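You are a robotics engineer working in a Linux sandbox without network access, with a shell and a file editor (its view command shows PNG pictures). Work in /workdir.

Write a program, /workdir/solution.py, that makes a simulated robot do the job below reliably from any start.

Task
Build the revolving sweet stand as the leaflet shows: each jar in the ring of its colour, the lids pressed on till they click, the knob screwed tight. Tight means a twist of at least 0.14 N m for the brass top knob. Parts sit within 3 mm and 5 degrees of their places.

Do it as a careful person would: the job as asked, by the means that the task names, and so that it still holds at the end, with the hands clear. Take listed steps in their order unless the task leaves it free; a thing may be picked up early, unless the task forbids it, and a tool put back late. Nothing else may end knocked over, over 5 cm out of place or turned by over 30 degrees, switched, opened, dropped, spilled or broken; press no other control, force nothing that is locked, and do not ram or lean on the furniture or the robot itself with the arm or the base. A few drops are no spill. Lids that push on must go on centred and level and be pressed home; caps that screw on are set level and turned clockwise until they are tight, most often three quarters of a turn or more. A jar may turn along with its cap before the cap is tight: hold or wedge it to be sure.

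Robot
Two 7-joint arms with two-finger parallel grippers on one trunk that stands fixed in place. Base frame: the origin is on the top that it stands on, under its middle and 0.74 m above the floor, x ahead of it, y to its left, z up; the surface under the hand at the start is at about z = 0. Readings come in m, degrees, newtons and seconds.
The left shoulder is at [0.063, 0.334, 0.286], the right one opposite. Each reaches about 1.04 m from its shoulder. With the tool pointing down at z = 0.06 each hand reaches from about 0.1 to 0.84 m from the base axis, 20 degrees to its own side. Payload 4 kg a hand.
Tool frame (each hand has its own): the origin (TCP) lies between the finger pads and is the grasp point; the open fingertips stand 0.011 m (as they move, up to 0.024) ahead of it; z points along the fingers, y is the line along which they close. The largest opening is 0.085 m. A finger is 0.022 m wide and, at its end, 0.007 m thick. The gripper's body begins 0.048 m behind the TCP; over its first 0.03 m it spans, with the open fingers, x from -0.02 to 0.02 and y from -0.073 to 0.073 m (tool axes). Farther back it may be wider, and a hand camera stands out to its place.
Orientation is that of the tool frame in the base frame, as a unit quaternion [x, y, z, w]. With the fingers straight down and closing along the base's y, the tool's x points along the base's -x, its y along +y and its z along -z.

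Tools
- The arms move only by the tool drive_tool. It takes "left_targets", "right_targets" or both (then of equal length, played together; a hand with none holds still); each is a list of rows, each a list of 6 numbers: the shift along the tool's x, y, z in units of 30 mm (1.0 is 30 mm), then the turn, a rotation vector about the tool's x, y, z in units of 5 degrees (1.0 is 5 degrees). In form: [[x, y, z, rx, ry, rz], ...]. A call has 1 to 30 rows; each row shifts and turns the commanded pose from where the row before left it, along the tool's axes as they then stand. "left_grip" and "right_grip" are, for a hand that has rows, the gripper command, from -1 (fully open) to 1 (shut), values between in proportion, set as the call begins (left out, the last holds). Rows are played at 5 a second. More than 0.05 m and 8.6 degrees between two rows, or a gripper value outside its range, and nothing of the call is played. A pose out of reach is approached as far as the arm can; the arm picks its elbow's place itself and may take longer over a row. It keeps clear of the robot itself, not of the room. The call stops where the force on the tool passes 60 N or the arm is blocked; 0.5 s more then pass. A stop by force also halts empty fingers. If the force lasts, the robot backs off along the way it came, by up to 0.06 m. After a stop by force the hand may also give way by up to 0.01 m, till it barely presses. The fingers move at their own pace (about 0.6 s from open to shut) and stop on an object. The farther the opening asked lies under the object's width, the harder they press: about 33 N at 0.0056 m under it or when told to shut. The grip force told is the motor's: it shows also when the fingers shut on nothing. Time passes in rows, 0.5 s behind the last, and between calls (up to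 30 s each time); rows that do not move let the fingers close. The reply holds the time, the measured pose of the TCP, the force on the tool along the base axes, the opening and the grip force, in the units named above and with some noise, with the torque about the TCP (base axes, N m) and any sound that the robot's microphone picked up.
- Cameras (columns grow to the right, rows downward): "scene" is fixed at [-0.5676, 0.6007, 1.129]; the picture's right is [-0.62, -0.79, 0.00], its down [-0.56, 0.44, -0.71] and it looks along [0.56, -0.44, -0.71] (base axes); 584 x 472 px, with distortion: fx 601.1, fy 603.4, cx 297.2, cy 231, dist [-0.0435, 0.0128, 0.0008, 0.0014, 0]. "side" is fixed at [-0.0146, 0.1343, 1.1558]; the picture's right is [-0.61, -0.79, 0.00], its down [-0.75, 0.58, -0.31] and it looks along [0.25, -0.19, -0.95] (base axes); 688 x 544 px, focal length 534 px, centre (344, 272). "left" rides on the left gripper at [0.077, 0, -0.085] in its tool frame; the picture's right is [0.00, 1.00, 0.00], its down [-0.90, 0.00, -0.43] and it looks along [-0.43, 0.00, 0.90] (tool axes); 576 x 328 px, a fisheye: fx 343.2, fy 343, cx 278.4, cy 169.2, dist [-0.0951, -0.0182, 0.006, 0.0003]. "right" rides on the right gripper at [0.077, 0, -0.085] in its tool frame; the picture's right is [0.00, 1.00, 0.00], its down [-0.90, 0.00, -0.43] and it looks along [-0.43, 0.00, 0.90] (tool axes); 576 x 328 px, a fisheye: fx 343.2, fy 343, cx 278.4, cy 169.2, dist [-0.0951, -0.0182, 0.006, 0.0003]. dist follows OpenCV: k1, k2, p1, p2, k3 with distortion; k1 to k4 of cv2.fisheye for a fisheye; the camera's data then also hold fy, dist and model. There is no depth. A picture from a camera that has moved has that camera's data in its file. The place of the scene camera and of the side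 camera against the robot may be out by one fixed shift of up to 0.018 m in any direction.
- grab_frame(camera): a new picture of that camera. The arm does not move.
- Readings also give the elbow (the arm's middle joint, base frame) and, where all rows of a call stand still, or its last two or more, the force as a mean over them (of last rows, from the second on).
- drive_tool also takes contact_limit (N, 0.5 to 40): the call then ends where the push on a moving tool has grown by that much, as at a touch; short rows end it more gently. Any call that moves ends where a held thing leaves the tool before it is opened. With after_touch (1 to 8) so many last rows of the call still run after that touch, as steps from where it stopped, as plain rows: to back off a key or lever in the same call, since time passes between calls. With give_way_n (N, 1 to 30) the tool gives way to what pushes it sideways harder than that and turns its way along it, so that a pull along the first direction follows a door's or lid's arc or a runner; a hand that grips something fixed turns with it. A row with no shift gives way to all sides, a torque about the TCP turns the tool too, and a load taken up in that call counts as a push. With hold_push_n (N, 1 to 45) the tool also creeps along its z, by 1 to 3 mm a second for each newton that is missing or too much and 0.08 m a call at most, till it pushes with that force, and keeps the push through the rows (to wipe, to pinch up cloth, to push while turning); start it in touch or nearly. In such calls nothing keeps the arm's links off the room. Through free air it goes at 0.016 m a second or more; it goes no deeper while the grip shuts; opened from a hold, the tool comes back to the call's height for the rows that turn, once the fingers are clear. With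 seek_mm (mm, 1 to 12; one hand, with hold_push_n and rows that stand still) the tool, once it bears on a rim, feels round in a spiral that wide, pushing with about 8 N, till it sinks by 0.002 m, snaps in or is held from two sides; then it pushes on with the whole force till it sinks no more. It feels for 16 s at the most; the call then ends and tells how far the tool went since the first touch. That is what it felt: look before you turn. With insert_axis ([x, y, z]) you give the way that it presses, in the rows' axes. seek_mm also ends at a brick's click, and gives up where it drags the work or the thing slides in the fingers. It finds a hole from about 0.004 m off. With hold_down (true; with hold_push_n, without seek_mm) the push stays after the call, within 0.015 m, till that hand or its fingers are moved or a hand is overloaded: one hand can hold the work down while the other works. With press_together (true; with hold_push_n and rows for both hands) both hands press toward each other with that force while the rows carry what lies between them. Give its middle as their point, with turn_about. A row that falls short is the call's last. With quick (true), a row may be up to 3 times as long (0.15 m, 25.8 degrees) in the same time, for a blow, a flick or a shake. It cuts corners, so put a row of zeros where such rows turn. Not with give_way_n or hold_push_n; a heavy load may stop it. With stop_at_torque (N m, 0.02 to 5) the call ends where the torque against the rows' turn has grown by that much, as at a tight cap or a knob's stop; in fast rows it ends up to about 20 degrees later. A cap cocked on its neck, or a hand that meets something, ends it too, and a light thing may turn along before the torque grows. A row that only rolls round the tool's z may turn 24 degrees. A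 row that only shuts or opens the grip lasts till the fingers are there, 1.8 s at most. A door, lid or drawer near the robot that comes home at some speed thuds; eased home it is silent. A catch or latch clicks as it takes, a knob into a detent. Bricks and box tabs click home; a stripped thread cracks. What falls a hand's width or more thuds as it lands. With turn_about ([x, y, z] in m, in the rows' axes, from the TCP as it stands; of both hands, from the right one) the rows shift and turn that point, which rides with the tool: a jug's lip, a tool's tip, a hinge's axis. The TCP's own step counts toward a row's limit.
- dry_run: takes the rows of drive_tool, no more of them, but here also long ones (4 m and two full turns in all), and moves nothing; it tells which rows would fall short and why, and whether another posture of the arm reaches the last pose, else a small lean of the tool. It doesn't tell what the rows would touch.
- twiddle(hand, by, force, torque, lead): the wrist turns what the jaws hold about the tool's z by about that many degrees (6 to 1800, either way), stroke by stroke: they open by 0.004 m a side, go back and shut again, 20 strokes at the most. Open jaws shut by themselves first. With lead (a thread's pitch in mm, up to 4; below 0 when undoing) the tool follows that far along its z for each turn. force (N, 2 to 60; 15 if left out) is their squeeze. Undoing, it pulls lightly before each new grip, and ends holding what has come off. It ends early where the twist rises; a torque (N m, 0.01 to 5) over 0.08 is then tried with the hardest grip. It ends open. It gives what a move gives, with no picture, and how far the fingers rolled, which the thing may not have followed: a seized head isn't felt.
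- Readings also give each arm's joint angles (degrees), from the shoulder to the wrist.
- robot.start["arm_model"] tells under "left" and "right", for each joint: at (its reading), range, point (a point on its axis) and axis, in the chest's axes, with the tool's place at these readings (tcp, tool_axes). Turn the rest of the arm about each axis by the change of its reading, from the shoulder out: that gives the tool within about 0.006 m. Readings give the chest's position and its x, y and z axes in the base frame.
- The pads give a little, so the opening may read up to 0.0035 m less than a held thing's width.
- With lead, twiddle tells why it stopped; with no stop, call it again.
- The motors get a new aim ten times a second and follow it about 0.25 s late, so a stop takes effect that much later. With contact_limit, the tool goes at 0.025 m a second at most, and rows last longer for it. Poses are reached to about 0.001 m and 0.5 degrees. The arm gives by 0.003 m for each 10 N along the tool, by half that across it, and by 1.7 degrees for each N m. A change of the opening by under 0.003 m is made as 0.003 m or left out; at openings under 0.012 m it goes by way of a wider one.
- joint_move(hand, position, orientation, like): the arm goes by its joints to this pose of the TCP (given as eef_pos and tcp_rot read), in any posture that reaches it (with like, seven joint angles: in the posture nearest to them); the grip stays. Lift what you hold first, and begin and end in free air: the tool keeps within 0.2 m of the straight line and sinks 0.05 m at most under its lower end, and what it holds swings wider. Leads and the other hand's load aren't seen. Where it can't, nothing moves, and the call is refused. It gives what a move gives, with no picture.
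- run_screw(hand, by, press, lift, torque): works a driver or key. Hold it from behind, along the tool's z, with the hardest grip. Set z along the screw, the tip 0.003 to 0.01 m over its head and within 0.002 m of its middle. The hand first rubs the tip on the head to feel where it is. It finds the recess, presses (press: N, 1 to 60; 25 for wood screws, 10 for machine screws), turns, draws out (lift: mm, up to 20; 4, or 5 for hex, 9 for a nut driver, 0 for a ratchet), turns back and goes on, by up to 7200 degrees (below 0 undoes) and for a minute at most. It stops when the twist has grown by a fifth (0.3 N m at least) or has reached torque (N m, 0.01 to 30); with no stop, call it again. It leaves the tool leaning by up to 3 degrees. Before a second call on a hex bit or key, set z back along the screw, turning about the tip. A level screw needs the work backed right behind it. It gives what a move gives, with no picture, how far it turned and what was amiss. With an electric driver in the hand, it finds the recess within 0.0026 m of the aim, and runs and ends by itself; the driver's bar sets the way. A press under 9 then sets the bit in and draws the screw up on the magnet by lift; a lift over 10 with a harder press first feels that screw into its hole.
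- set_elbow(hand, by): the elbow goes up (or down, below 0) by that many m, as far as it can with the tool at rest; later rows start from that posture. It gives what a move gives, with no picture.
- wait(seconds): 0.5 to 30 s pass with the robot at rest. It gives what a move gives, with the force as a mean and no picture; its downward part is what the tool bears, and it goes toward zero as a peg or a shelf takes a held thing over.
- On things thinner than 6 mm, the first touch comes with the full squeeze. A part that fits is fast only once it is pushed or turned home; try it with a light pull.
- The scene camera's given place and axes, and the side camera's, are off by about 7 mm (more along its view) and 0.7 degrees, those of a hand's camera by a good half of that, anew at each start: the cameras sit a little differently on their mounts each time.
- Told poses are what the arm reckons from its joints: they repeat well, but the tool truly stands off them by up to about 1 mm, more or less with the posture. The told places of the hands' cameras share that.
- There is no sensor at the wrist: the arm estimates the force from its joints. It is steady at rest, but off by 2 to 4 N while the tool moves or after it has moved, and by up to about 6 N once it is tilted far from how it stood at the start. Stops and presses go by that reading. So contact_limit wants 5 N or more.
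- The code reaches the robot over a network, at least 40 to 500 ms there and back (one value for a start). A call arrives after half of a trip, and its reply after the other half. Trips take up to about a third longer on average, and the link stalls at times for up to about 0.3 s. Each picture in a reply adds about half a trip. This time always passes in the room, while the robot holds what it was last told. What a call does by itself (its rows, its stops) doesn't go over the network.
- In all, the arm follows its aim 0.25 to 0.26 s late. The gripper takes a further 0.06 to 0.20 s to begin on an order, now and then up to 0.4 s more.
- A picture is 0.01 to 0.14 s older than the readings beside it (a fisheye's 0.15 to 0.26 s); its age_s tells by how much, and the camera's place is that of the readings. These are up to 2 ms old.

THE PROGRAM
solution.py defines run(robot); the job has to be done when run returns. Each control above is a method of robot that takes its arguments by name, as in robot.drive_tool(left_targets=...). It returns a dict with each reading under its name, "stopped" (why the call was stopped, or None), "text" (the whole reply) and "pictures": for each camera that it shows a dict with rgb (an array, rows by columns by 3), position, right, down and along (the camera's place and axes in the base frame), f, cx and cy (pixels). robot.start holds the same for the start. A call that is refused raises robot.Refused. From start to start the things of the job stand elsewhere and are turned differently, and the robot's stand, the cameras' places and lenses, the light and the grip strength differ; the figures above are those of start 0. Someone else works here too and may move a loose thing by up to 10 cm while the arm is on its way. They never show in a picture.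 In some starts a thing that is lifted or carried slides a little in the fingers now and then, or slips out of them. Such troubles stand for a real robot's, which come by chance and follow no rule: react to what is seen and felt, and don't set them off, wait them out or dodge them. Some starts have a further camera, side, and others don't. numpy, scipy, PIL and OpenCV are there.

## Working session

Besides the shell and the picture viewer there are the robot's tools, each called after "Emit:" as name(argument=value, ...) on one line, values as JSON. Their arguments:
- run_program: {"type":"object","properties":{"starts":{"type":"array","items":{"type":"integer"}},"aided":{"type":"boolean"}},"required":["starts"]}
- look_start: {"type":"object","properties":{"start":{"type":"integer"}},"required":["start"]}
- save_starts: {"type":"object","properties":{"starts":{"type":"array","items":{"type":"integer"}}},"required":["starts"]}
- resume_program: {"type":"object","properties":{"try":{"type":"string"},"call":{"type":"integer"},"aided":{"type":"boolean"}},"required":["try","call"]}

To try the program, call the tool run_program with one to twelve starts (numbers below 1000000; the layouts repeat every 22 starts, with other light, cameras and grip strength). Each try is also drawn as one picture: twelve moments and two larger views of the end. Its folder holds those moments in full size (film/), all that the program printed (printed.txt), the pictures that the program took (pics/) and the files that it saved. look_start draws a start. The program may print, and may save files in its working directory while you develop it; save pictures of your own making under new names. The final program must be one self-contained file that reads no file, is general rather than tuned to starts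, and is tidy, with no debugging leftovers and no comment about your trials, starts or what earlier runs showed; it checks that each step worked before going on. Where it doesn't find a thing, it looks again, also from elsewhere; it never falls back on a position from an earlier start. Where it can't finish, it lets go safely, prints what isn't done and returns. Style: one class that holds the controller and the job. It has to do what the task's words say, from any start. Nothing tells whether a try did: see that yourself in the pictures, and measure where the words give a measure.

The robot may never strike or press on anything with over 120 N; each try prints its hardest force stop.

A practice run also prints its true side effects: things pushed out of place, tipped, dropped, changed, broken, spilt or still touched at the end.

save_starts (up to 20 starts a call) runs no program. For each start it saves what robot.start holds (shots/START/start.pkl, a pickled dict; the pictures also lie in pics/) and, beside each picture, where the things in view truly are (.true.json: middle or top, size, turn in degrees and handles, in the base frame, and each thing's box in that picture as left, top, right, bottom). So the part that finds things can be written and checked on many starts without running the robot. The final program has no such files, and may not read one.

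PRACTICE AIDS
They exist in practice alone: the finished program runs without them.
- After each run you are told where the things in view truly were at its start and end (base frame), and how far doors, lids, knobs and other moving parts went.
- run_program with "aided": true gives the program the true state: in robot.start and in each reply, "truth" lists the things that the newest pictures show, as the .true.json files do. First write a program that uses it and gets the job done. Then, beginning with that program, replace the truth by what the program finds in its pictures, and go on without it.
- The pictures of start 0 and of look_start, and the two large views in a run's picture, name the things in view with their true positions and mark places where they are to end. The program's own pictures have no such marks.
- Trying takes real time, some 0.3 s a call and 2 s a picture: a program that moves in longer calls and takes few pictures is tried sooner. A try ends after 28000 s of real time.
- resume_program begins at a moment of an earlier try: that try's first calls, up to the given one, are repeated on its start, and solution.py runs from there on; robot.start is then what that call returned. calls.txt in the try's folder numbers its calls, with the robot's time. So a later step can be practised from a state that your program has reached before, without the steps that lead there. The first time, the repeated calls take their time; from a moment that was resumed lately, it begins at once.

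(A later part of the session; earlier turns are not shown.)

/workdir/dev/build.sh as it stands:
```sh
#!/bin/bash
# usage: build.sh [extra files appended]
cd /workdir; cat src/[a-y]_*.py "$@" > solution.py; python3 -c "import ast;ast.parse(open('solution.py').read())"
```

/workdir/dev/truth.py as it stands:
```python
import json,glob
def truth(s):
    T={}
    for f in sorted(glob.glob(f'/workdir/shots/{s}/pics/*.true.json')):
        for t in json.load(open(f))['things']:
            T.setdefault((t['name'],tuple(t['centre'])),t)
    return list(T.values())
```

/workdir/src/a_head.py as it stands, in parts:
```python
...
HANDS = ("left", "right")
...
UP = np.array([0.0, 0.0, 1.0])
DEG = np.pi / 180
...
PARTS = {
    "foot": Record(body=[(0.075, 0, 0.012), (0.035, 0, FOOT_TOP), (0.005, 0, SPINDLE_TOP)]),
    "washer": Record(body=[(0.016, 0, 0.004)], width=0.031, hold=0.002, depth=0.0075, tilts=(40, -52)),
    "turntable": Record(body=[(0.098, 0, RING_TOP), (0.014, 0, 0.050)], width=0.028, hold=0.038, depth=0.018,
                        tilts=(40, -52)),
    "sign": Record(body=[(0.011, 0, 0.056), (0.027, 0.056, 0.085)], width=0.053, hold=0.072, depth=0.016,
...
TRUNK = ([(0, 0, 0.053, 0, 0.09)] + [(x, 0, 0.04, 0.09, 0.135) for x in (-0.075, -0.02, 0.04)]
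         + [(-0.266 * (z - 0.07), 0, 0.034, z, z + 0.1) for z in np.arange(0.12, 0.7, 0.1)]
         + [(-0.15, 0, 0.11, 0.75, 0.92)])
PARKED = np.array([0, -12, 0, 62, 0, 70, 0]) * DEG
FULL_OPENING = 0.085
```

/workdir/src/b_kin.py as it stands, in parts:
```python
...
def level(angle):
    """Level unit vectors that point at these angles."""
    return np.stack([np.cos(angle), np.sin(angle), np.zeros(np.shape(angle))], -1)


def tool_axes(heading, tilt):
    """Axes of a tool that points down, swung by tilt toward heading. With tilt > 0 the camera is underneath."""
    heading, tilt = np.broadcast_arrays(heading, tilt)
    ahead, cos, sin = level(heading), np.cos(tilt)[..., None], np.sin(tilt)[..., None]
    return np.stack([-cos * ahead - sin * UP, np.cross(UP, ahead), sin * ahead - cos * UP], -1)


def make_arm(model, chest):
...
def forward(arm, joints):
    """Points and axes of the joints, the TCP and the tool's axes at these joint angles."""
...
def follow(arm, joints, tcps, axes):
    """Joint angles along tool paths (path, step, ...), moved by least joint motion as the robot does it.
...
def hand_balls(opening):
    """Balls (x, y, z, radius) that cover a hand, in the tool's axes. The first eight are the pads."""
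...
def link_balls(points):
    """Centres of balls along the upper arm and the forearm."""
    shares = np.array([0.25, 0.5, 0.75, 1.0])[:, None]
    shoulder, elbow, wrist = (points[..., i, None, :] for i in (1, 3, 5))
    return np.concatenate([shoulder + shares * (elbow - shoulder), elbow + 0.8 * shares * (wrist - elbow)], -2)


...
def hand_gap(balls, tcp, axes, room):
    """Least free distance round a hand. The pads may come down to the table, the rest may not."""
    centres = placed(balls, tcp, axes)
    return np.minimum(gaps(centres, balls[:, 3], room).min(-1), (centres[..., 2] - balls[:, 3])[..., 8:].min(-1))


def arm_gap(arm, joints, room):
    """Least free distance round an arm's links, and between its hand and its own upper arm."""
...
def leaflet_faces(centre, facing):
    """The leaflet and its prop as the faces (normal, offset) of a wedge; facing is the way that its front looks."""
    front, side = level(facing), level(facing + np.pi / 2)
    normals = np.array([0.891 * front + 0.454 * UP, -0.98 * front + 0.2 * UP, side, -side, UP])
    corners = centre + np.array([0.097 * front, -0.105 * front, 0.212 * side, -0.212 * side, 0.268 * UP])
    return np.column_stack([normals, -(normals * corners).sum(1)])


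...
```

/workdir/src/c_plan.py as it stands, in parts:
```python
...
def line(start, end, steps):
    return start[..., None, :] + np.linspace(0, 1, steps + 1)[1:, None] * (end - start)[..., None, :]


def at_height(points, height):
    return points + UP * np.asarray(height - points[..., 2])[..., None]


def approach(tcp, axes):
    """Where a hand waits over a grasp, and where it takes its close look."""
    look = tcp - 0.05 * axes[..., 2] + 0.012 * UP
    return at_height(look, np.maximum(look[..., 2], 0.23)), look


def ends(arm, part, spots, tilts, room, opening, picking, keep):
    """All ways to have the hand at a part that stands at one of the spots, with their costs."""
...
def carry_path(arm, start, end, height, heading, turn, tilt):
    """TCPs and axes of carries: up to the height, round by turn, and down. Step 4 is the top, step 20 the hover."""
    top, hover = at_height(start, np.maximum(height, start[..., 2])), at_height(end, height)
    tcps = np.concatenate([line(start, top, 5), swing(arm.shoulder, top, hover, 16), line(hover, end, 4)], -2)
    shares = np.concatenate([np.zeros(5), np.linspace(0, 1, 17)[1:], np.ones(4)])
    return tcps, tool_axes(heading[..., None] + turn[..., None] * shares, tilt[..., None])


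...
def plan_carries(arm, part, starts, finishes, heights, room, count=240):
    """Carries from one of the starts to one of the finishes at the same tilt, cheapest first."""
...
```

```bash
cd /workdir && cat dev/cam0.py dev/fit0.py dev/t3.py dev/m.py dev/mont.py; ls shots/0 shots/0/pics runs/005_start13 v; python3 -c "
import sys;sys.path.insert(0,'dev')
from truth import truth
for t in truth(0): print(t)
import pickle
d=pickle.load(open('shots/0/start.pkl','rb'));print(d.keys());print(d['text']);print({k:(v if k!='rgb' else v.shape) for k,v in d['pictures']['left'].items()})
"
```

```text
import numpy as np,cv2,pickle
from scipy.spatial.transform import Rotation as Rot
class Cam:
    def __init__(s,p):
        s.rgb=p['rgb'];s.pos=np.array(p['position'],float);R=np.array([p['right'],p['down'],p['along']],float)
        u,_,v=np.linalg.svd(R);s.R=u@v
        s.K=np.array([[p['f'],0,p['cx']],[0,p.get('fy',p['f']),p['cy']],[0,0,1.]]);s.d=np.array(p.get('dist',[0]*5),float);s.fish=p.get('model')=='fisheye'
    def proj(s,P):
        P=np.asarray(P,float);c=(P-s.pos)@s.R.T;x=c[...,0]/c[...,2];y=c[...,1]/c[...,2]
        if s.fish:
            r=np.hypot(c[...,0],c[...,1])+1e-12;t=np.arctan2(r,c[...,2]);k=s.d;td=t*(1+k[0]*t**2+k[1]*t**4+k[2]*t**6+k[3]*t**8);x=c[...,0]/r*td;y=c[...,1]/r*td
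        else:
            k=s.d;r2=x*x+y*y;g=1+k[0]*r2+k[1]*r2**2+k[4]*r2**3;x,y=x*g+2*k[2]*x*y+k[3]*(r2+2*x*x),y*g+k[2]*(r2+2*y*y)+2*k[3]*x*y
        return np.stack([s.K[0,0]*x+s.K[0,2],s.K[1,1]*y+s.K[1,2]],-1)
    def plane(s,o,a,b,ra,rb,px):
        A,Bb=np.meshgrid(np.arange(ra[0],ra[1],px),np.arange(rb[1],rb[0],-px))
        uv=s.proj(np.array(o)+A[...,None]*np.array(a)+Bb[...,None]*np.array(b)).astype(np.float32)
        return cv2.remap(s.rgb,uv[...,0],uv[...,1],cv2.INTER_CUBIC)
def grid(im,ra,rb,px,step=0.01,lab=2):
    im=im.copy();ov=im.copy()
    for k in range(int(np.ceil(ra[0]/step)),int(ra[1]/step)+1):
        x=int(round((k*step-ra[0])/px));cv2.line(ov,(x,0),(x,im.shape[0]),(0,200,255),1)
        if k%lab==0:cv2.putText(im,str(round(k*step*1000)),(x-10,12),0,.35,(255,0,255),1);cv2.putText(ov,str(round(k*step*1000)),(x-10,12),0,.35,(255,0,255),1)
    for k in range(int(np.ceil(rb[0]/step)),int(rb[1]/step)+1):
        y=int(round((rb[1]-k*step)/px));cv2.line(ov,(0,y),(im.shape[1],y),(0,200,255),1)
        if k%lab==0:cv2.putText(im,str(round(k*step*1000)),(0,y+4),0,.35,(255,0,255),1);cv2.putText(ov,str(round(k*step*1000)),(0,y+4),0,.35,(255,0,255),1)
    return cv2.addWeighted(im,.65,ov,.35,0)
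import sys;sys.path.insert(0,'/workdir/dev')
from cam0 import *;from mont import mont
from scipy.optimize import least_squares
import copy
np.set_printoptions(precision=2,suppress=True,linewidth=170)
AL=np.array([-.43,0,.9029]);AL/=np.linalg.norm(AL);MR=np.array([[0,1,0],np.cross(AL,[0,1,0]),AL]);MP=np.array([.077,0,-.085])
def tool_of(p,o,h,mode):
    if mode=='tcp': return np.array(o[h+'_eef_pos']),Rot.from_quat(o[h+'_tcp_rot']).as_matrix()
    c=Cam(p);Q=c.R.T@MR;return c.pos-Q@MP,Q
def mounted(c,tool,m):
    c=copy.copy(c);p,Q=tool;c.pos=p+Q@(MP+m[:3]);c.R=(Q@Rot.from_rotvec(m[3:6]).as_matrix()@MR.T).T;return c
def hidden(eye,P,cyls):
    bad=np.zeros(len(P),bool);d=eye-P
    for x,y,r,z0,z1 in cyls:
        t0=(z0-P[:,2])/d[:,2];t1=(z1-P[:,2])/d[:,2];lo=np.clip(np.minimum(t0,t1),0,1);hi=np.clip(np.maximum(t0,t1),0,1)
        q=P[:,:2]-[x,y];t=np.clip(-(q*d[:,:2]).sum(1)/(d[:,:2]**2).sum(1),lo,hi)
        bad|=(hi>lo)&(np.linalg.norm(q+t[:,None]*d[:,:2],axis=1)<r)
    return bad
def ring(x,y,r,z,n=72):
    a=np.arange(n)*2*np.pi/n;return np.c_[x+r*np.cos(a),y+r*np.sin(a),np.full(n,z)],np.c_[-np.sin(a),np.cos(a),0*a]
def wall(eye,x,y,r,z0,z1,n=12):
    d=eye[:2]-[x,y];b=np.arctan2(d[1],d[0]);w=np.arccos(min(r/np.linalg.norm(d),1));a=np.repeat([b+w,b-w],n);z=np.tile(np.linspace(z0,z1,n),2)
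    return np.c_[x+r*np.cos(a),y+r*np.sin(a),z],np.tile([0,0,1.],(2*n,1))
def search(img,uv,nr,reach):
    s=np.arange(-reach-1.5,reach+1.51,.5);tg=nr[:,::-1]*[1,-1];pr=0
    for k in(-1,0,1):
        q=(uv[:,None]+k*tg[:,None]+s[None,:,None]*nr[:,None]).astype(np.float32);pr=pr+cv2.remap(img,q[...,0],q[...,1],cv2.INTER_LINEAR)/3
    g=np.linalg.norm(pr[:,4:]-pr[:,:-4],axis=2);s=s[2:-2]
    w=g*np.exp(-.5*(s/reach)**2);pk=(g[:,1:-1]>=g[:,2:])&(g[:,1:-1]>=g[:,:-2]);i=np.argmax(w[:,1:-1]*pk,1)+1;k=np.arange(len(uv))
    a,b,c=g[k,i-1],g[k,i],g[k,i+1];off=s[i]+.25*(a-c)/np.minimum(a-2*b+c,-1e-6)
    return off,b*pk[k,i-1]
from fit0 import *
log=pickle.load(open('runs/005_start13/log.pkl','rb'));mode=sys.argv[1]
P0=dict(fx=.27,fy=.015,fr=.075,fz=.008,sr=.005,tr=.004,sx=.085,sy=.153,dr=.026,dz=.082,dl=.048,hr=.0055,sl=.011,tx=.32,ty=.224,ta=np.radians(-89+45),tp=.064,ro=.032,ri=.029,rz=.017,pr=.098,pz=.005,ub=.014,uh=.0055,lx=.405,ly=-.13,lr=.026,lz=.010,jx=.318,jy=-.421,jr=.0265,jz=.064,kx=.165,ky=.229,kr=.014,fz0=0.,uz=.05,sz=.085)
names=list(P0);x=np.r_[-.002,.003,.003,0,0,0,[P0[n] for n in names]];x0=x.copy();x0[:6]=0
sig=np.r_[[.005]*3,[.01]*3,[.0003 if n in('fx','fy','sx','sy','tx','ty','lx','ly','jx','jy','kx','ky') else .1 if n=='ta' else .00005 if n in('fr','uz','sz','fz0','pr') else .003 for n in names]]
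def model(i,eye,p):
    g=type('g',(),dict(zip(names,p)));E=[];C=[]
    if i in(4,5,6,7,0,2):
        E+=[ring(g.fx,g.fy,g.fr,g.fz,120),wall(eye,g.fx,g.fy,g.sr,.03,.165,30)];C+=[(g.fx,g.fy,.0045,0,.18)]
        if i in(5,7):E+=[ring(g.fx,g.fy,g.fr,g.fz0,120)];C+=[(g.fx,g.fy,.0745,.0003,.006)]
        if i in(0,2):E=[]
    if i in(11,4,5):
        E+=[ring(g.sx,g.sy,g.dr,g.dz),ring(g.sx,g.sy,g.dr,g.dl),ring(g.sx,g.sy,g.hr,g.sz,24),wall(eye,g.sx,g.sy,g.sl,.005,.04)];C+=[(g.sx,g.sy,.0255,.05,.08)]
    if i in(8,9,5,6):
        E+=[ring(g.tx,g.ty,g.pr,g.pz,120),ring(g.tx,g.ty,g.ub,g.uz,36),ring(g.tx,g.ty,g.uh,g.uz,24)];C+=[(g.tx,g.ty,.0135,0,.049)]
        for k in range(4):
            a=g.ta+k*np.pi/2;u,v=g.tx+g.tp*np.cos(a),g.ty+g.tp*np.sin(a);E+=[ring(u,v,g.ro,g.rz,48),ring(u,v,g.ro,g.pz,48)]+([ring(u,v,g.ri,g.rz,48)] if i>7 else[]);C+=[(u,v,.0315,.006,.014)]
    if i in(2,3):E+=[ring(g.lx,g.ly,g.lr,g.lz)]
    if i==0:E+=[ring(g.jx,g.jy,g.jr,g.jz)]
    if i==1:E+=[wall(eye,g.jx,g.jy,g.jr,.01,.06,30)]
    if i==10:E+=[wall(eye,g.kx,g.ky,g.kr,.003,.011)]
    return np.concatenate([e[0] for e in E]),np.concatenate([e[1] for e in E]),C
V=[(i,Cam(log[i][1]),tool_of(log[i][1],log[i][2],'right',mode)) for i in range(12)]
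for reach in(10,8,6,4,3,2,2,2):
    obs=[]
    for i,c,t in V:
        k=mounted(c,t,x);P,T,C=model(i,k.pos,x[6:]);uv=k.proj(P);d=k.proj(P+1e-4*T)-uv;n=d[:,::-1]*[1,-1]/np.linalg.norm(d,axis=1)[:,None]
        off,st=search(c.rgb.astype(np.float32),uv,n,reach)
        dark=cv2.dilate((c.rgb.max(2)<70).astype(np.uint8)*(np.arange(328)[:,None]>235).astype(np.uint8),np.ones((9,9)))
        ok=~hidden(k.pos,P,C)&(st>8)&(uv>4).all(1)&(uv<[571,323]).all(1);ok&=dark[np.clip(uv[:,1],0,327).astype(int),np.clip(uv[:,0],0,575).astype(int)]==0
        obs.append((ok,uv+off[:,None]*n,n))
    def res(y,sep=False):
        x=x0+y*sig;r=[]
        for (i,c,t),(ok,q,n) in zip(V,obs):
            k=mounted(c,t,x);r.append(((k.proj(model(i,k.pos,x[6:])[0])-q)*n).sum(1)[ok])
        return r if sep else np.r_[np.concatenate(r),y*.6]
    s=least_squares(res,(x-x0)/sig,loss='soft_l1',f_scale=reach/4,max_nfev=8);x=x0+s.x*sig
print(x[:3]*1000,np.degrees(x[3:6]),{n:round(float(v*1000),1) for n,v in zip(names,x[6:])});print(np.array([np.median(abs(r)) for r in res(s.x,True)]))
np.save('dev/m13.npy',x[:6]);ims=[]
for (i,c,t),(ok,q,n) in zip(V,obs):
    if i not in(2,5,7,8,9,11):continue
    k=mounted(c,t,x);im=cv2.resize(c.rgb,None,fx=2,fy=2,interpolation=cv2.INTER_CUBIC)
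    for u in k.proj(model(i,k.pos,x[6:])[0])[ok]:cv2.circle(im,(int(u[0]*2+1),int(u[1]*2+1)),1,(0,255,255),-1)
    ims.append(im[::-1,::-1][20:,250:900])
mont(ims,3,'v/a.png')
import sys,cv2,numpy as np,glob
sys.path.insert(0,'/workdir/dev')
from mont import mont
# usage: m.py out cols scale rot files...
out,cols,sc,rot=sys.argv[1],int(sys.argv[2]),float(sys.argv[3]),int(sys.argv[4])
ims=[]
for f in sys.argv[5:]:
    i=cv2.imread(f)[:,:,::-1]
    if rot: i=i[::-1,::-1]
    i=cv2.resize(i,None,fx=sc,fy=sc,interpolation=cv2.INTER_CUBIC if sc>1 else cv2.INTER_AREA).copy()
    cv2.putText(i,f.split('/')[-1][:-4],(3,14),0,0.45,(0,0,255),1)
    ims.append(i)
mont(ims,cols,out)
import pickle,sys,numpy as np,cv2
def mont(ims,cols,out):
    h=max(i.shape[0] for i in ims); w=max(i.shape[1] for i in ims)
    rows=(len(ims)+cols-1)//cols
    M=np.zeros((rows*h,cols*w,3),np.uint8)
    for k,i in enumerate(ims):
        M[k//cols*h:k//cols*h+i.shape[0],k%cols*w:k%cols*w+i.shape[1]]=i
    cv2.imwrite(out,M[:,:,::-1])
if __name__=='__main__':
    for n,rg in enumerate([range(0,9),range(9,18),range(18,26)]):
        ims=[]
        for s in rg:
            d=pickle.load(open(f'shots/{s}/start.pkl','rb'))
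            im=d['pictures']['scene']['rgb'].copy()
            cv2.putText(im,str(s),(5,25),0,0.9,(255,255,0),2)
            ims.append(im)
        mont(ims,3,f'v/scene{n}.png')
runs/005_start13:
calls.txt
film
film.png
log.pkl
pics
printed.txt
solution.py

shots/0:
pics
start.pkl

shots/0/pics:
000_left.json
000_left.png
000_left.true.json
000_right.json
000_right.png
000_right.true.json
000_scene.json
000_scene.png
000_scene.true.json
000_side.json
000_side.png
000_side.true.json

v:
a.png
b.png
plan0.png
plan1.png
scene0.png
scene1.png
scene2.png
{'name': 'sweet stand foot', 'centre': [0.326, -0.042, 0.091], 'size': [0.15, 0.15, 0.182], 'yaw': -103.0, 'tilt': 0, 'foot_top_z': [0.0, 0.182], 'box': [226, -135, 365, -24]}
{'name': 'brass thrust washer', 'centre': [0.222, 0.337, 0.02], 'size': [0.032, 0.03, 0.004], 'yaw': -91.0, 'tilt': 0, 'foot_top_z': [0.018, 0.022], 'box': [504, -82, 532, -52]}
{'name': 'sweet stand turntable', 'centre': [0.309, 0.164, 0.025], 'size': [0.196, 0.196, 0.05], 'yaw': -90.0, 'tilt': 0, 'foot_top_z': [0.0, 0.05], 'box': [357, -130, 523, 22]}
{'name': 'red sweet jar', 'centre': [0.318, -0.527, 0.041], 'size': [0.053, 0.053, 0.082], 'yaw': -75.0, 'tilt': 0, 'foot_top_z': [0.0, 0.082], 'box': [-34, -53, 39, 36]}
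{'name': 'green sweet jar', 'centre': [0.175, -0.12, 0.041], 'size': [0.053, 0.053, 0.082], 'yaw': -162.0, 'tilt': 0, 'foot_top_z': [0.0, 0.082], 'box': [195, -165, 258, -133]}
{'name': 'yellow sweet jar', 'centre': [0.371, -0.211, 0.041], 'size': [0.053, 0.053, 0.082], 'yaw': 153.0, 'tilt': 0, 'foot_top_z': [0.0, 0.082], 'box': [108, -75, 188, -9]}
{'name': 'brown sweet jar', 'centre': [0.245, -0.402, 0.041], 'size': [0.053, 0.053, 0.082], 'yaw': -70.0, 'tilt': 0, 'foot_top_z': [0.0, 0.082], 'box': [0, -118, 104, -20]}
{'name': 'sweet stand sign', 'centre': [0.362, 0.467, 0.043], 'size': [0.052, 0.052, 0.085], 'yaw': 138.0, 'tilt': 0, 'foot_top_z': [0.0, 0.085], 'box': [546, -15, 598, 54]}
{'name': 'sweet jar lid', 'centre': [0.242, -0.287, 0.014], 'size': [0.052, 0.052, 0.028], 'yaw': -40.0, 'tilt': 0, 'foot_top_z': [0.0, 0.028], 'box': [92, -117, 146, -74]}
{'name': 'sweet jar lid', 'centre': [0.037, -0.23, 0.014], 'size': [0.052, 0.052, 0.028], 'yaw': 34.0, 'tilt': 0, 'foot_top_z': [0.0, 0.028]}
{'name': 'sweet jar lid', 'centre': [0.09, -0.442, 0.014], 'size': [0.052, 0.052, 0.028], 'yaw': 166.0, 'tilt': 0, 'foot_top_z': [0.0, 0.028]}
{'name': 'sweet jar lid', 'centre': [0.369, -0.32, 0.014], 'size': [0.052, 0.052, 0.028], 'yaw': 76.0, 'tilt': 0, 'foot_top_z': [0.0, 0.028], 'box': [68, -46, 114, 2]}
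{'name': 'brass top knob', 'centre': [0.172, 0.472, 0.011], 'size': [0.028, 0.028, 0.022], 'yaw': -44.0, 'tilt': 0, 'foot_top_z': [0.0, 0.022], 'box': [539, -68, 554, -48]}
{'name': 'sweet stand leaflet', 'centre': [0.578, -0.096, 0.133], 'size': [0.42, 0.193, 0.265], 'yaw': -88.0, 'tilt': 0, 'foot_top_z': [0.0, 0.265], 'box': [18, 54, 502, 284]}
dict_keys(['stopped', 'text', 'clock', 'left_eef_pos', 'left_tcp_rot', 'left_force', 'left_wrist_torque', 'left_opening', 'left_finger_force', 'left_joint angles', 'left_elbow', 'right_eef_pos', 'right_tcp_rot', 'right_force', 'right_wrist_torque', 'right_opening', 'right_finger_force', 'right_joint angles', 'right_elbow', 'chest position', 'chest axes', 'pictures', 'arm_model'])
clock: 0.0
left_eef_pos: [0.5399, -0.0631, 0.3319]
left_tcp_rot: [0.0, 1.0, 0.0, 0.0]
left_force: [0.0, 0.0, 0.0]
left_wrist_torque: [0.0, 0.0, 0.0]
left_opening: 0.0851
left_finger_force: 0.0
left_joint angles: [35.9, 49.4, -15.1, 26.7, 11.8, 104.6, 137.2]
left_elbow: [0.3211, 0.148, 0.5611]
right_eef_pos: [0.4332, -0.525, 0.2792]
right_tcp_rot: [0.0, 1.0, 0.0, 0.0]
right_force: [0.0, 0.0, 0.0]
right_wrist_torque: [0.0, 0.0, 0.0]
right_opening: 0.0851
right_finger_force: 0.1
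right_joint angles: [-1.3, 18.6, 36.1, 92.5, -11.3, 72.7, -140.6]
right_elbow: [0.1969, -0.34, 0.6831]
chest position: [0.0, 0.0001, 0.2858]
chest axes: [[1.0, 0.0, 0.0], [0.0, 1.0, 0.0], [0.0, 0.0, 1.0]]
{'position': array([ 0.4622, -0.0635,  0.417 ]), 'right': array([-5.0e-04,  1.0e+00,  1.7e-03]), 'down': array([ 9.029e-01, -3.000e-04,  4.298e-01]), 'along': array([ 0.4298,  0.0018, -0.9029]), 'f': 343.2, 'cx': 278.4, 'cy': 169.2, 'fy': 343.0, 'dist': array([-0.0951, -0.0182,  0.006 ,  0.0003]), 'model': 'fisheye', 'age_s': 0.205, 'rgb': (328, 576, 3)}
```

View /workdir/start0/pics/000_side.png

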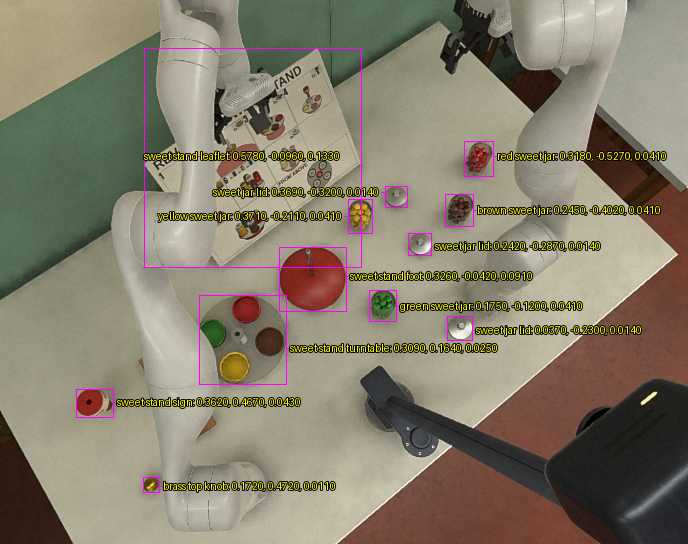

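View /workdir/start0/pics/000_scene.png

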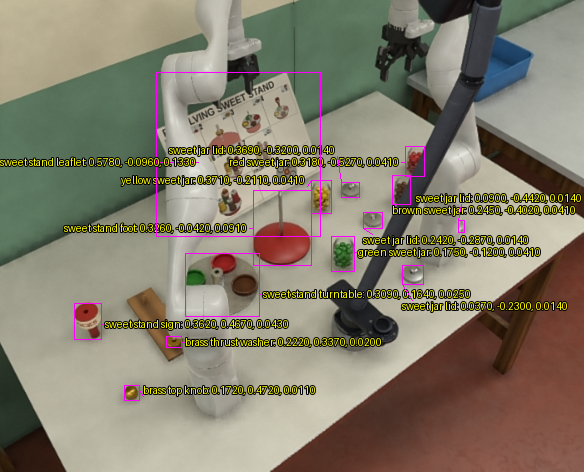

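```bash
cd /workdir && cat >> src/c_plan.py <<'EOF'


def posture_gap(arm, joints, room):
    """Least free distance round a whole arm with an open, empty hand."""
    _, _, tcp, axes = forward(arm, joints)
    return np.minimum(np.minimum(hand_gap(hand_balls(FULL_OPENING), tcp, axes, room), tcp[..., 2] - 0.06),
                      arm_gap(arm, joints, room) + 0.015)


def plan_transits(arm, start, goal, room):
    """Ways from one posture to another, straight or by way of raised postures, the safest first."""
    def raised(joints, share):
        return joints + share * (PARKED - joints) * [0, 1, 1, 1, 1, 1, 0]

    random = np.random.default_rng(1)
    shares = list(itertools.product((0, 0.3, 0.6, 1), repeat=2))
    ways = [[raised(start, a), raised(goal, b)] for a, b in shares]
    for a, b, spread in random.uniform(size=(110, 3)):
        scatter = random.normal(size=(2, 7)) * spread * 25 * DEG
        ways.append([raised(start + 0.4 * b * (goal - start), a) + scatter[0],
                     raised(goal + 0.4 * a * (start - goal), b) + scatter[1]])
    limits = arm.range + np.array([8, -8]) * DEG
    ways = np.array([[start, *np.clip(way, *limits.T), goal] for way in ways])
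    ways[:len(shares), 1:3] = [[raised(start, a), raised(goal, b)] for a, b in shares]
    lengths = np.abs(np.diff(ways, axis=1)).max(2).sum(1)
    ample = min(posture_gap(arm, np.array([start, goal]), room).min(), 0.05)
    found = []
    for i in np.argsort(lengths + 0.5 * (np.arange(len(ways)) >= len(shares))):
        route = np.concatenate([line(a, b, 1 + int(np.abs(b - a).max() / (4 * DEG))) for a, b in zip(ways[i], ways[i, 1:])])
        away = np.minimum(np.abs(route - start).max(1), np.abs(route - goal).max(1))
        short = (np.minimum(ample - 0.003 + 0.06 * away, 0.04) - posture_gap(arm, route, room)).max()
        if short < 0.02 and ample - short > 0.004:
            found.append((max(short, 0), lengths[i], i))
        if sum(short == 0 for short, _, _ in found) >= 3:
            break
    return [ways[i] for _, _, i in sorted(found)[:3]]
EOF
cat > src/m_class.py <<'EOF'


# ---------------------------------------------------------------- the controller and the job

class Trouble(Exception):
    """A step did not work."""


class SweetStand:
    def __init__(self, robot):
        self.robot, self.state = robot, dict(robot.start)
        chest = np.array(robot.start["chest position"])
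        self.arms = {hand: make_arm(robot.start["arm_model"][hand], chest) for hand in HANDS}
        self.things, self.fixtures, self.solids = [], [], []

    # ------------------------------------------------------------ moving

    def call(self, control, **arguments):
        reply = getattr(self.robot, control)(**arguments)
        self.state.update(reply)
        return reply

    def pose(self, hand):
        return np.array(self.state[hand + "_eef_pos"]), Rotation.from_quat(self.state[hand + "_tcp_rot"]).as_matrix()

    def joints(self, hand):
        return np.array(self.state[hand + "_joint angles"]) * DEG

    def force(self, hand):
        return np.array(self.state[hand + "_force"])

    def opening(self, hand):
        return self.state[hand + "_opening"]

    def rows(self, hand, tcps, axes, speed):
        """Rows that lead the tool through these poses, starting and ending gently."""
        tcp, tool = self.pose(hand)
        tcps = np.vstack([tcp, tcps])
        turns = Rotation.from_matrix(np.concatenate([tool[None], np.broadcast_to(axes, (len(tcps) - 1, 3, 3))]))
        needs = np.maximum(np.linalg.norm(np.diff(tcps, axis=0), axis=1) / (0.2 * speed),
                           (turns[:-1].inv() * turns[1:]).magnitude() / (7.5 * DEG))
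        marks = np.append(0, np.cumsum(needs + 1e-6))
        pace = np.ones(int(marks[-1]) + 1 + (marks[-1] > 1))
        if len(pace) > 2:
            pace[[0, -1]] = 0.5
        times = np.minimum(np.append(0, np.cumsum(pace)) / pace.sum() * marks[-1], marks[-1])
        points = np.column_stack([np.interp(times, marks, column) for column in tcps.T])
        turns = Slerp(marks, turns)(times)
        return np.hstack([turns[:-1].inv().apply(np.diff(points, axis=0)) / 0.03,
                          (turns[:-1].inv() * turns[1:]).as_rotvec() / (5 * DEG)]).tolist()

    def drive(self, hand, tcps, axes=None, speed=0.18, **options):
        """Moves the tool through poses. Gives the reason if the move was stopped."""
        rows = self.rows(hand, tcps, self.pose(hand)[1] if axes is None else axes, speed)
        for first in range(0, len(rows), 30):
            stopped = self.call("drive_tool", **{hand + "_targets": rows[first:first + 30]}, **options)["stopped"]
            if stopped:
                return stopped
        return None

    def settle(self, hand, tcp, axes):
        """Takes out what is left of a move's error."""
        for _ in range(3):
            here, tool = self.pose(hand)
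            if np.linalg.norm(here - tcp) < 0.0003 and Rotation.from_matrix(tool.T @ axes).magnitude() < 0.15 * DEG:
                break
            self.drive(hand, tcp, axes)

    def grip(self, hand, opening):
        order = float(np.clip(1 - 2 * opening / FULL_OPENING, -1, 1))
        self.call("drive_tool", **{hand + "_targets": [[0.0] * 6], hand + "_grip": order})

    def room(self, hand, without=(), parked=True):
        """What a hand has to keep clear of."""
        cylinders = TRUNK + self.fixtures + [(*self.arms[hand].shoulder[:2], 0.05, 0, 0.33)]
        for thing in self.things:
            if not any(thing is other for other in without):
                cylinders += [(*thing.at[:2], radius, thing.at[2] + low, thing.at[2] + high)
                              for radius, low, high in PARTS[thing.kind].body]
        other = HANDS[hand == "left"]
        points, _, tcp, axes = forward(self.arms[other], PARKED if parked else self.joints(other))
        centres = np.vstack([link_balls(points), tcp - np.outer([0.03, 0.1, 0.17, 0.24, 0.31], axes[:, 2])])
        cylinders += [(x, y, 0.065, z - 0.06, z + 0.06) for x, y, z in centres] + [(*points[0, :2], 0.055, 0, 0.34)]
        return Record(cylinders=np.array(cylinders), solids=self.solids)

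    def transit(self, hand, goal):
        """Takes an empty hand through free air to a posture."""
        arm = self.arms[hand]
        for attempt in range(3):
            ways = plan_transits(arm, self.joints(hand), goal, self.room(hand, parked=False))
            if not ways:
                break
            way = ways[min(attempt, len(ways) - 1)]
            legs = [line(a, b, 1 + int((np.abs(b - a) / LEG).max())) for a, b in zip(way, way[1:]) if np.abs(b - a).max() > DEG]
            try:
                for joints in itertools.chain(*legs):
                    _, _, tcp, axes = forward(arm, joints)
                    self.call("joint_move", hand=hand, position=tcp.tolist(), like=(joints / DEG).tolist(),
                              orientation=Rotation.from_matrix(axes).as_quat().tolist())
                    if np.abs(self.joints(hand) - joints).max() > 12 * DEG:
                        break
                else:
                    return
            except self.robot.Refused as refusal:
                self.note("refused", refusal)
        raise Trouble(f"the {hand} arm finds no free way")

    def park(self, hand):
        if np.abs(self.joints(hand) - PARKED).max() > 10 * DEG:
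            self.transit(hand, PARKED)

    def note(self, *words):
        pass
EOF
sed -i 's/from scipy.spatial.transform import Rotation/from scipy.spatial.transform import Rotation, Slerp/' src/a_head.py
sed -i 's/^FULL_OPENING = 0.085/LEG = np.array([45, 30, 45, 35, 70, 50, 200]) * DEG  # the most that the joints turn in one joint_move\nFULL_OPENING = 0.085/' src/a_head.py
cat > dev/aid1.py <<'EOF'


import pickle, time
np.set_printoptions(precision=4, suppress=True, linewidth=200)
class Dev(SweetStand):
    def note(self, *w): print(*w)
    def call(self, control, **a):
        r = super().call(control, **a)
        self.n = getattr(self, 'n', 0) + 1
        self.log.append((control, a, {k: v for k, v in r.items()}))
        return r
    def show(self, h, tag):
        s = self.state
        print(self.n, tag, 't', s['clock'], 'tcp', s[h+'_eef_pos'], 'F', s[h+'_force'], 'M', s[h+'_wrist_torque'], 'op', s[h+'_opening'], s[h+'_finger_force'], 'stop', s['stopped'], [l for l in s['text'].split('\n') if not l.startswith(('left_', 'right_', 'chest', 'clock'))])
    def truth(self, cams=('side',)):
        T = []
        for c in cams:
            r = self.call('grab_frame', camera=c)
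            T += r.get('truth', [])
        return T
    def tr(self, name, cams=('side',)):
        T = [t for t in self.truth(cams) if any(n in t['name'] for n in name.split())]
        for t in T: print('   truth', t['name'], t['centre'], t['foot_top_z'], 'yaw', t['yaw'], 'tilt', t['tilt'])
        return T
    def load(self, T):
        seen = set()
        for t in T:
            n = t['name']; at = np.r_[t['centre'][:2], t['foot_top_z'][0]]; yaw = t['yaw']*DEG
            if (n, tuple(at)) in seen: continue
            seen.add((n, tuple(at)))
            if 'leaflet' in n: leaf = (np.r_[at[:2], 0], yaw-np.pi/2); continue
            if 'board' in n: continue
            k = n.split()[-1]; self.things.append(Record(kind=k, at=at, yaw=yaw, colour=n.split()[0]))
            if k == 'washer':
                d = level(yaw+np.pi/2)
                self.fixtures += [(*(at+d*u)[:2], .04, 0, .01) for u in np.linspace(0, .15, 5)]+[(*(at+d*.15)[:2], .005, 0, .045)]
        n = level(np.round(leaf[1]/(np.pi/2))*np.pi/2)
        self.solids = [leaflet_faces(*leaf), np.array([[*n, -(leaf[0]@n)+.11]])]
    def get(self, k): return [t for t in self.things if t.kind == k]
    def plan(self, t, goal, heights, tilts=None):
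        part = PARTS[t.kind]; best = []
        for h in HANDS:
            rm = self.room(h, [t]); tl = tilts or part.tilts
            a = ends(self.arms[h], part, t.at[None], tl, rm, min(part.width+.022, .085), True, 2)
            b = ends(self.arms[h], part, goal[None], tl, rm, part.width+.01, False, 1)
            a.cost += .6*abs(a.tilt)
            for p in plan_carries(self.arms[h], part, a, b, heights, rm)[:1]:
                p.hand = h; best.append(p)
        return min(best, key=lambda p: p.cost)
    def fetch(self, t, goal, heights, tilts=None):
        p = self.plan(t, goal, heights, tilts); h = p.hand; arm = self.arms[h]; part = PARTS[t.kind]
        print('==', t.kind, h, 'tilt', round(p.tilt/DEG), 'head', round(p.heading/DEG), 'turn', round(p.turn/DEG), 'cost', round(float(p.cost), 2))
        axes = tool_axes(p.heading, p.tilt); above, look = approach(p.tcp, axes)
        path = np.concatenate([line(p.tcp, look, 3), line(look, above, 4)])
        route, _ = follow(arm, p.joints[None], path[None], np.broadcast_to(axes, (1, 7, 3, 3)))
        self.park(HANDS[h == 'left'])
        self.transit(h, route[0, -1])
        self.grip(h, min(part.width+.022, .085))
        self.drive(h, [above, look], axes); print('  err', (self.pose(h)[0]-look)*1000, (self.joints(h)-route[0, 2])/DEG)
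        self.call('grab_frame', camera=h)
        self.drive(h, p.tcp, axes, .06); print('  err', (self.pose(h)[0]-p.tcp)*1000)
        self.settle(h, p.tcp, axes); self.show(h, 'at')
        self.grip(h, 0); self.show(h, 'gripped')
        tcps, ax = carry_path(arm, p.tcp, p.end, np.array(p.height), np.array(p.heading), np.array(p.turn), np.array(p.tilt))
        self.drive(h, tcps[:5], ax[:5], .1); self.show(h, 'lifted')
        self.call('grab_frame', camera=h)
        self.drive(h, tcps[5:21], ax[5:21]); print('  err', (self.pose(h)[0]-tcps[20])*1000, (self.joints(h)-p.route[20])/DEG)
        self.settle(h, tcps[20], ax[20]); self.show(h, 'hover')
        self.tr(t.kind+' foot', (h,))
        p.axes = ax[20]; p.hover = tcps[20]
        return p
    def lower(self, p, heights, **kw):
        h = p.hand
        for z in heights:
            s = self.drive(h, p.end+z*UP, p.axes, .03, **kw); self.show(h, 'down %.3f' % z)
            if s: return s
    def leave(self, p, t, goal):
        h = p.hand
        self.grip(h, PARTS[t.kind].width+.012); self.show(h, 'opened')
        self.drive(h, at_height(self.pose(h)[0], max(.23, p.hover[2])), None, .1); self.show(h, 'left')
        t.at = goal
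        self.tr(t.kind+' foot', (h, 'side'))
    def go(self):
        self.log = []
        self.load(self.state['truth'])
        F = self.get('foot')[0].at
        t = self.get('washer')[0]; p = self.fetch(t, F+UP*.025, (.2,))
        self.lower(p, (.16, .15, .14, .1, .0), contact_limit=6); self.leave(p, t, F+UP*.018)
        t = self.get('turntable')[0]; p = self.fetch(t, F+UP*.022, (.2,))
        self.lower(p, (.162, .15, .14, .1, .01, -.01), contact_limit=8); self.leave(p, t, F+UP*.022)
        t = self.get('sign')[0]; p = self.fetch(t, F+UP*.072, (.2,))
        self.lower(p, (.112, .1, .09, .05, .01, -.01), contact_limit=8); self.leave(p, t, F+UP*.072)
        self.park(p.hand)

def run(robot):
    d = Dev(robot); t0 = time.time()
    try: d.go()
    finally:
        print('real', time.time()-t0); pickle.dump(d.log, open('log.pkl', 'wb'))
EOF
dev/build.sh dev/aid1.py
```

```text
(no output)
```

Emit:
run_program(starts=[13], aided=true)

```text
start 13: the program ran to its end; ended at 127 s after 82 calls; force stops 0; side effects: none; picture: runs/007_start13/film.png
truly, at the start (base frame, m): sweet stand foot middle [0.27, 0.015, 0.091], turned -95.0 degrees; brass thrust washer middle [0.203, 0.381, 0.02], turned -80.0 degrees; sweet stand turntable middle [0.32, 0.224, 0.025], turned -89.0 degrees; red sweet jar middle [0.29, -0.125, 0.041], turned 127.0 degrees; green sweet jar middle [0.399, -0.249, 0.041], turned -27.0 degrees; yellow sweet jar middle [0.288, -0.271, 0.041], turned 131.0 degrees; brown sweet jar middle [0.318, -0.421, 0.041], turned 90.0 degrees; sweet stand sign middle [0.085, 0.153, 0.043], turned 54.0 degrees; sweet jar lid middle [0.405, -0.13, 0.014], turned -151.0 degrees; sweet jar lid middle [0.116, -0.01,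 0.014], turned -171.0 degrees; sweet jar lid middle [-0.021, -0.241, 0.014], turned -40.0 degrees; sweet jar lid middle [0.175, -0.159, 0.014], turned -96.0 degrees; brass top knob middle [0.165, 0.229, 0.011], turned -5.0 degrees; sweet stand leaflet middle [0.572, -0.111, 0.133], turned -86.0 degrees; peg board middle [0.277, 0.395, 0.023], turned -80.0 degrees
truly, at the end (base frame, m): sweet stand foot middle [0.269, 0.014, 0.091], turned -96.0 degrees; sweet stand turntable middle [0.268, 0.013, 0.059], turned -128.0 degrees; red sweet jar middle [0.29, -0.125, 0.041], turned 127.0 degrees; green sweet jar middle [0.399, -0.249, 0.041], turned -27.0 degrees; yellow sweet jar middle [0.288, -0.271, 0.041], turned 131.0 degrees; brown sweet jar middle [0.318, -0.421, 0.041], turned 90.0 degrees; sweet stand sign middle [0.269, 0.014, 0.127], turned 13.0 degrees; sweet jar lid middle [0.405, -0.13, 0.014], turned -151.0 degrees; sweet jar lid middle [0.116, -0.01, 0.014], turned -171.0 degrees; sweet jar lid middle [-0.021, -0.241, 0.014], turned -40.0 degrees; sweet jar lid middle [0.175, -0.159, 0.014], turned -96.0 degrees; brass top knob middle [0.165, 0.229, 0.011], turned -5.0 degrees
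] M [-0.02, -0.09, -0.15] op 0.0752 0.0 stop None ["right joints allow a turn about the tool's z of: [140.0, -280.0]"]
66 gripped t 106.7 tcp [0.0852, 0.1534, 0.076] F [-0.5, 0.0, -0.2] M [-0.07, -0.15, -0.2] op 0.0516 44.2 stop None ["right joints allow a turn about the tool's z of: [140.0, -280.0]"]
67 lifted t 109.9 tcp [0.0847, 0.1521, 0.2765] F [1.0, -0.1, -2.1] M [0.16, 0.06, -0.07] op 0.0516 44.9 stop None ["right joints allow a turn about the tool's z of: [130.0, -280.0]"]
  err [-0.2     0.2     0.4939] [-0.9425 -0.1033 -1.504  -0.1174  0.6876 -0.0092 -0.5492]
72 hover t 114.9 tcp [0.2694, 0.0152, 0.2767] F [-0.6, -1.2, -1.0] M [0.27, -0.1, -0.09] op 0.0516 43.8 stop None ["right joints allow a turn about the tool's z of: [130.0, -300.0]"]
   truth sweet stand foot [0.269, 0.014, 0.091] [0.0, 0.182] yaw -95.0 tilt 0
   truth sweet stand sign [0.269, 0.015, 0.243] [0.2, 0.286] yaw 25.0 tilt 1
74 down 0.112 t 116.6 tcp [0.2707, 0.0147, 0.2605] F [0.6, 0.0, -2.3] M [0.05, -0.04, -0.02] op 0.0516 44.2 stop None ["right joints allow a turn about the tool's z of: [130.0, -300.0]"]
75 down 0.100 t 117.8 tcp [0.2696, 0.0153, 0.2483] F [-0.2, -0.1, -2.0] M [0.13, -0.23, -0.02] op 0.0516 44.1 stop None ["right joints allow a turn about the tool's z of: [130.0, -300.0]"]
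76 down 0.090 t 119.3 tcp [0.2697, 0.015, 0.2444] F [-1.6, 0.5, -0.2] M [-0.21, -0.29, -0.07] op 0.0516 44.2 stop stopped in row 3 (right hand): the force on the tool changed by as much as was asked; the commanded pose now lies on the row's line, as far along as the tool got ["right joints allow a turn about the tool's z of: [130.0, -300.0]", "stopped in row 3 (right hand): the force on the tool changed by as much as was asked; the commanded pose now lies on the row's line, as far along as the tool got"]
77 opened t 120.3 tcp [0.2698, 0.015, 0.2443] F [-1.5, 1.3, -0.7] M [-0.15, -0.32, -0.07] op 0.0656 0.1 stop None ["right joints allow a turn about the tool's z of: [130.0, -300.0]"]
78 left t 121.5 tcp [0.2702, 0.0147, 0.2771] F [0.7, 0.8, -2.1] M [-0.01, 0.01, -0.06] op 0.0656 0.0 stop None ["right joints allow a turn about the tool's z of: [130.0, -300.0]"]
   truth sweet stand foot [0.269, 0.014, 0.091] [0.0, 0.182] yaw -96.0 tilt 0
   truth sweet stand sign [0.269, 0.014, 0.127] [0.084, 0.169] yaw 13.0 tilt 0
   truth sweet stand foot [0.269, 0.014, 0.091] [0.0, 0.182] yaw -96.0 tilt 0
   truth sweet stand sign [0.269, 0.014, 0.127] [0.084, 0.169] yaw 13.0 tilt 0
real 548.0954103469849
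```

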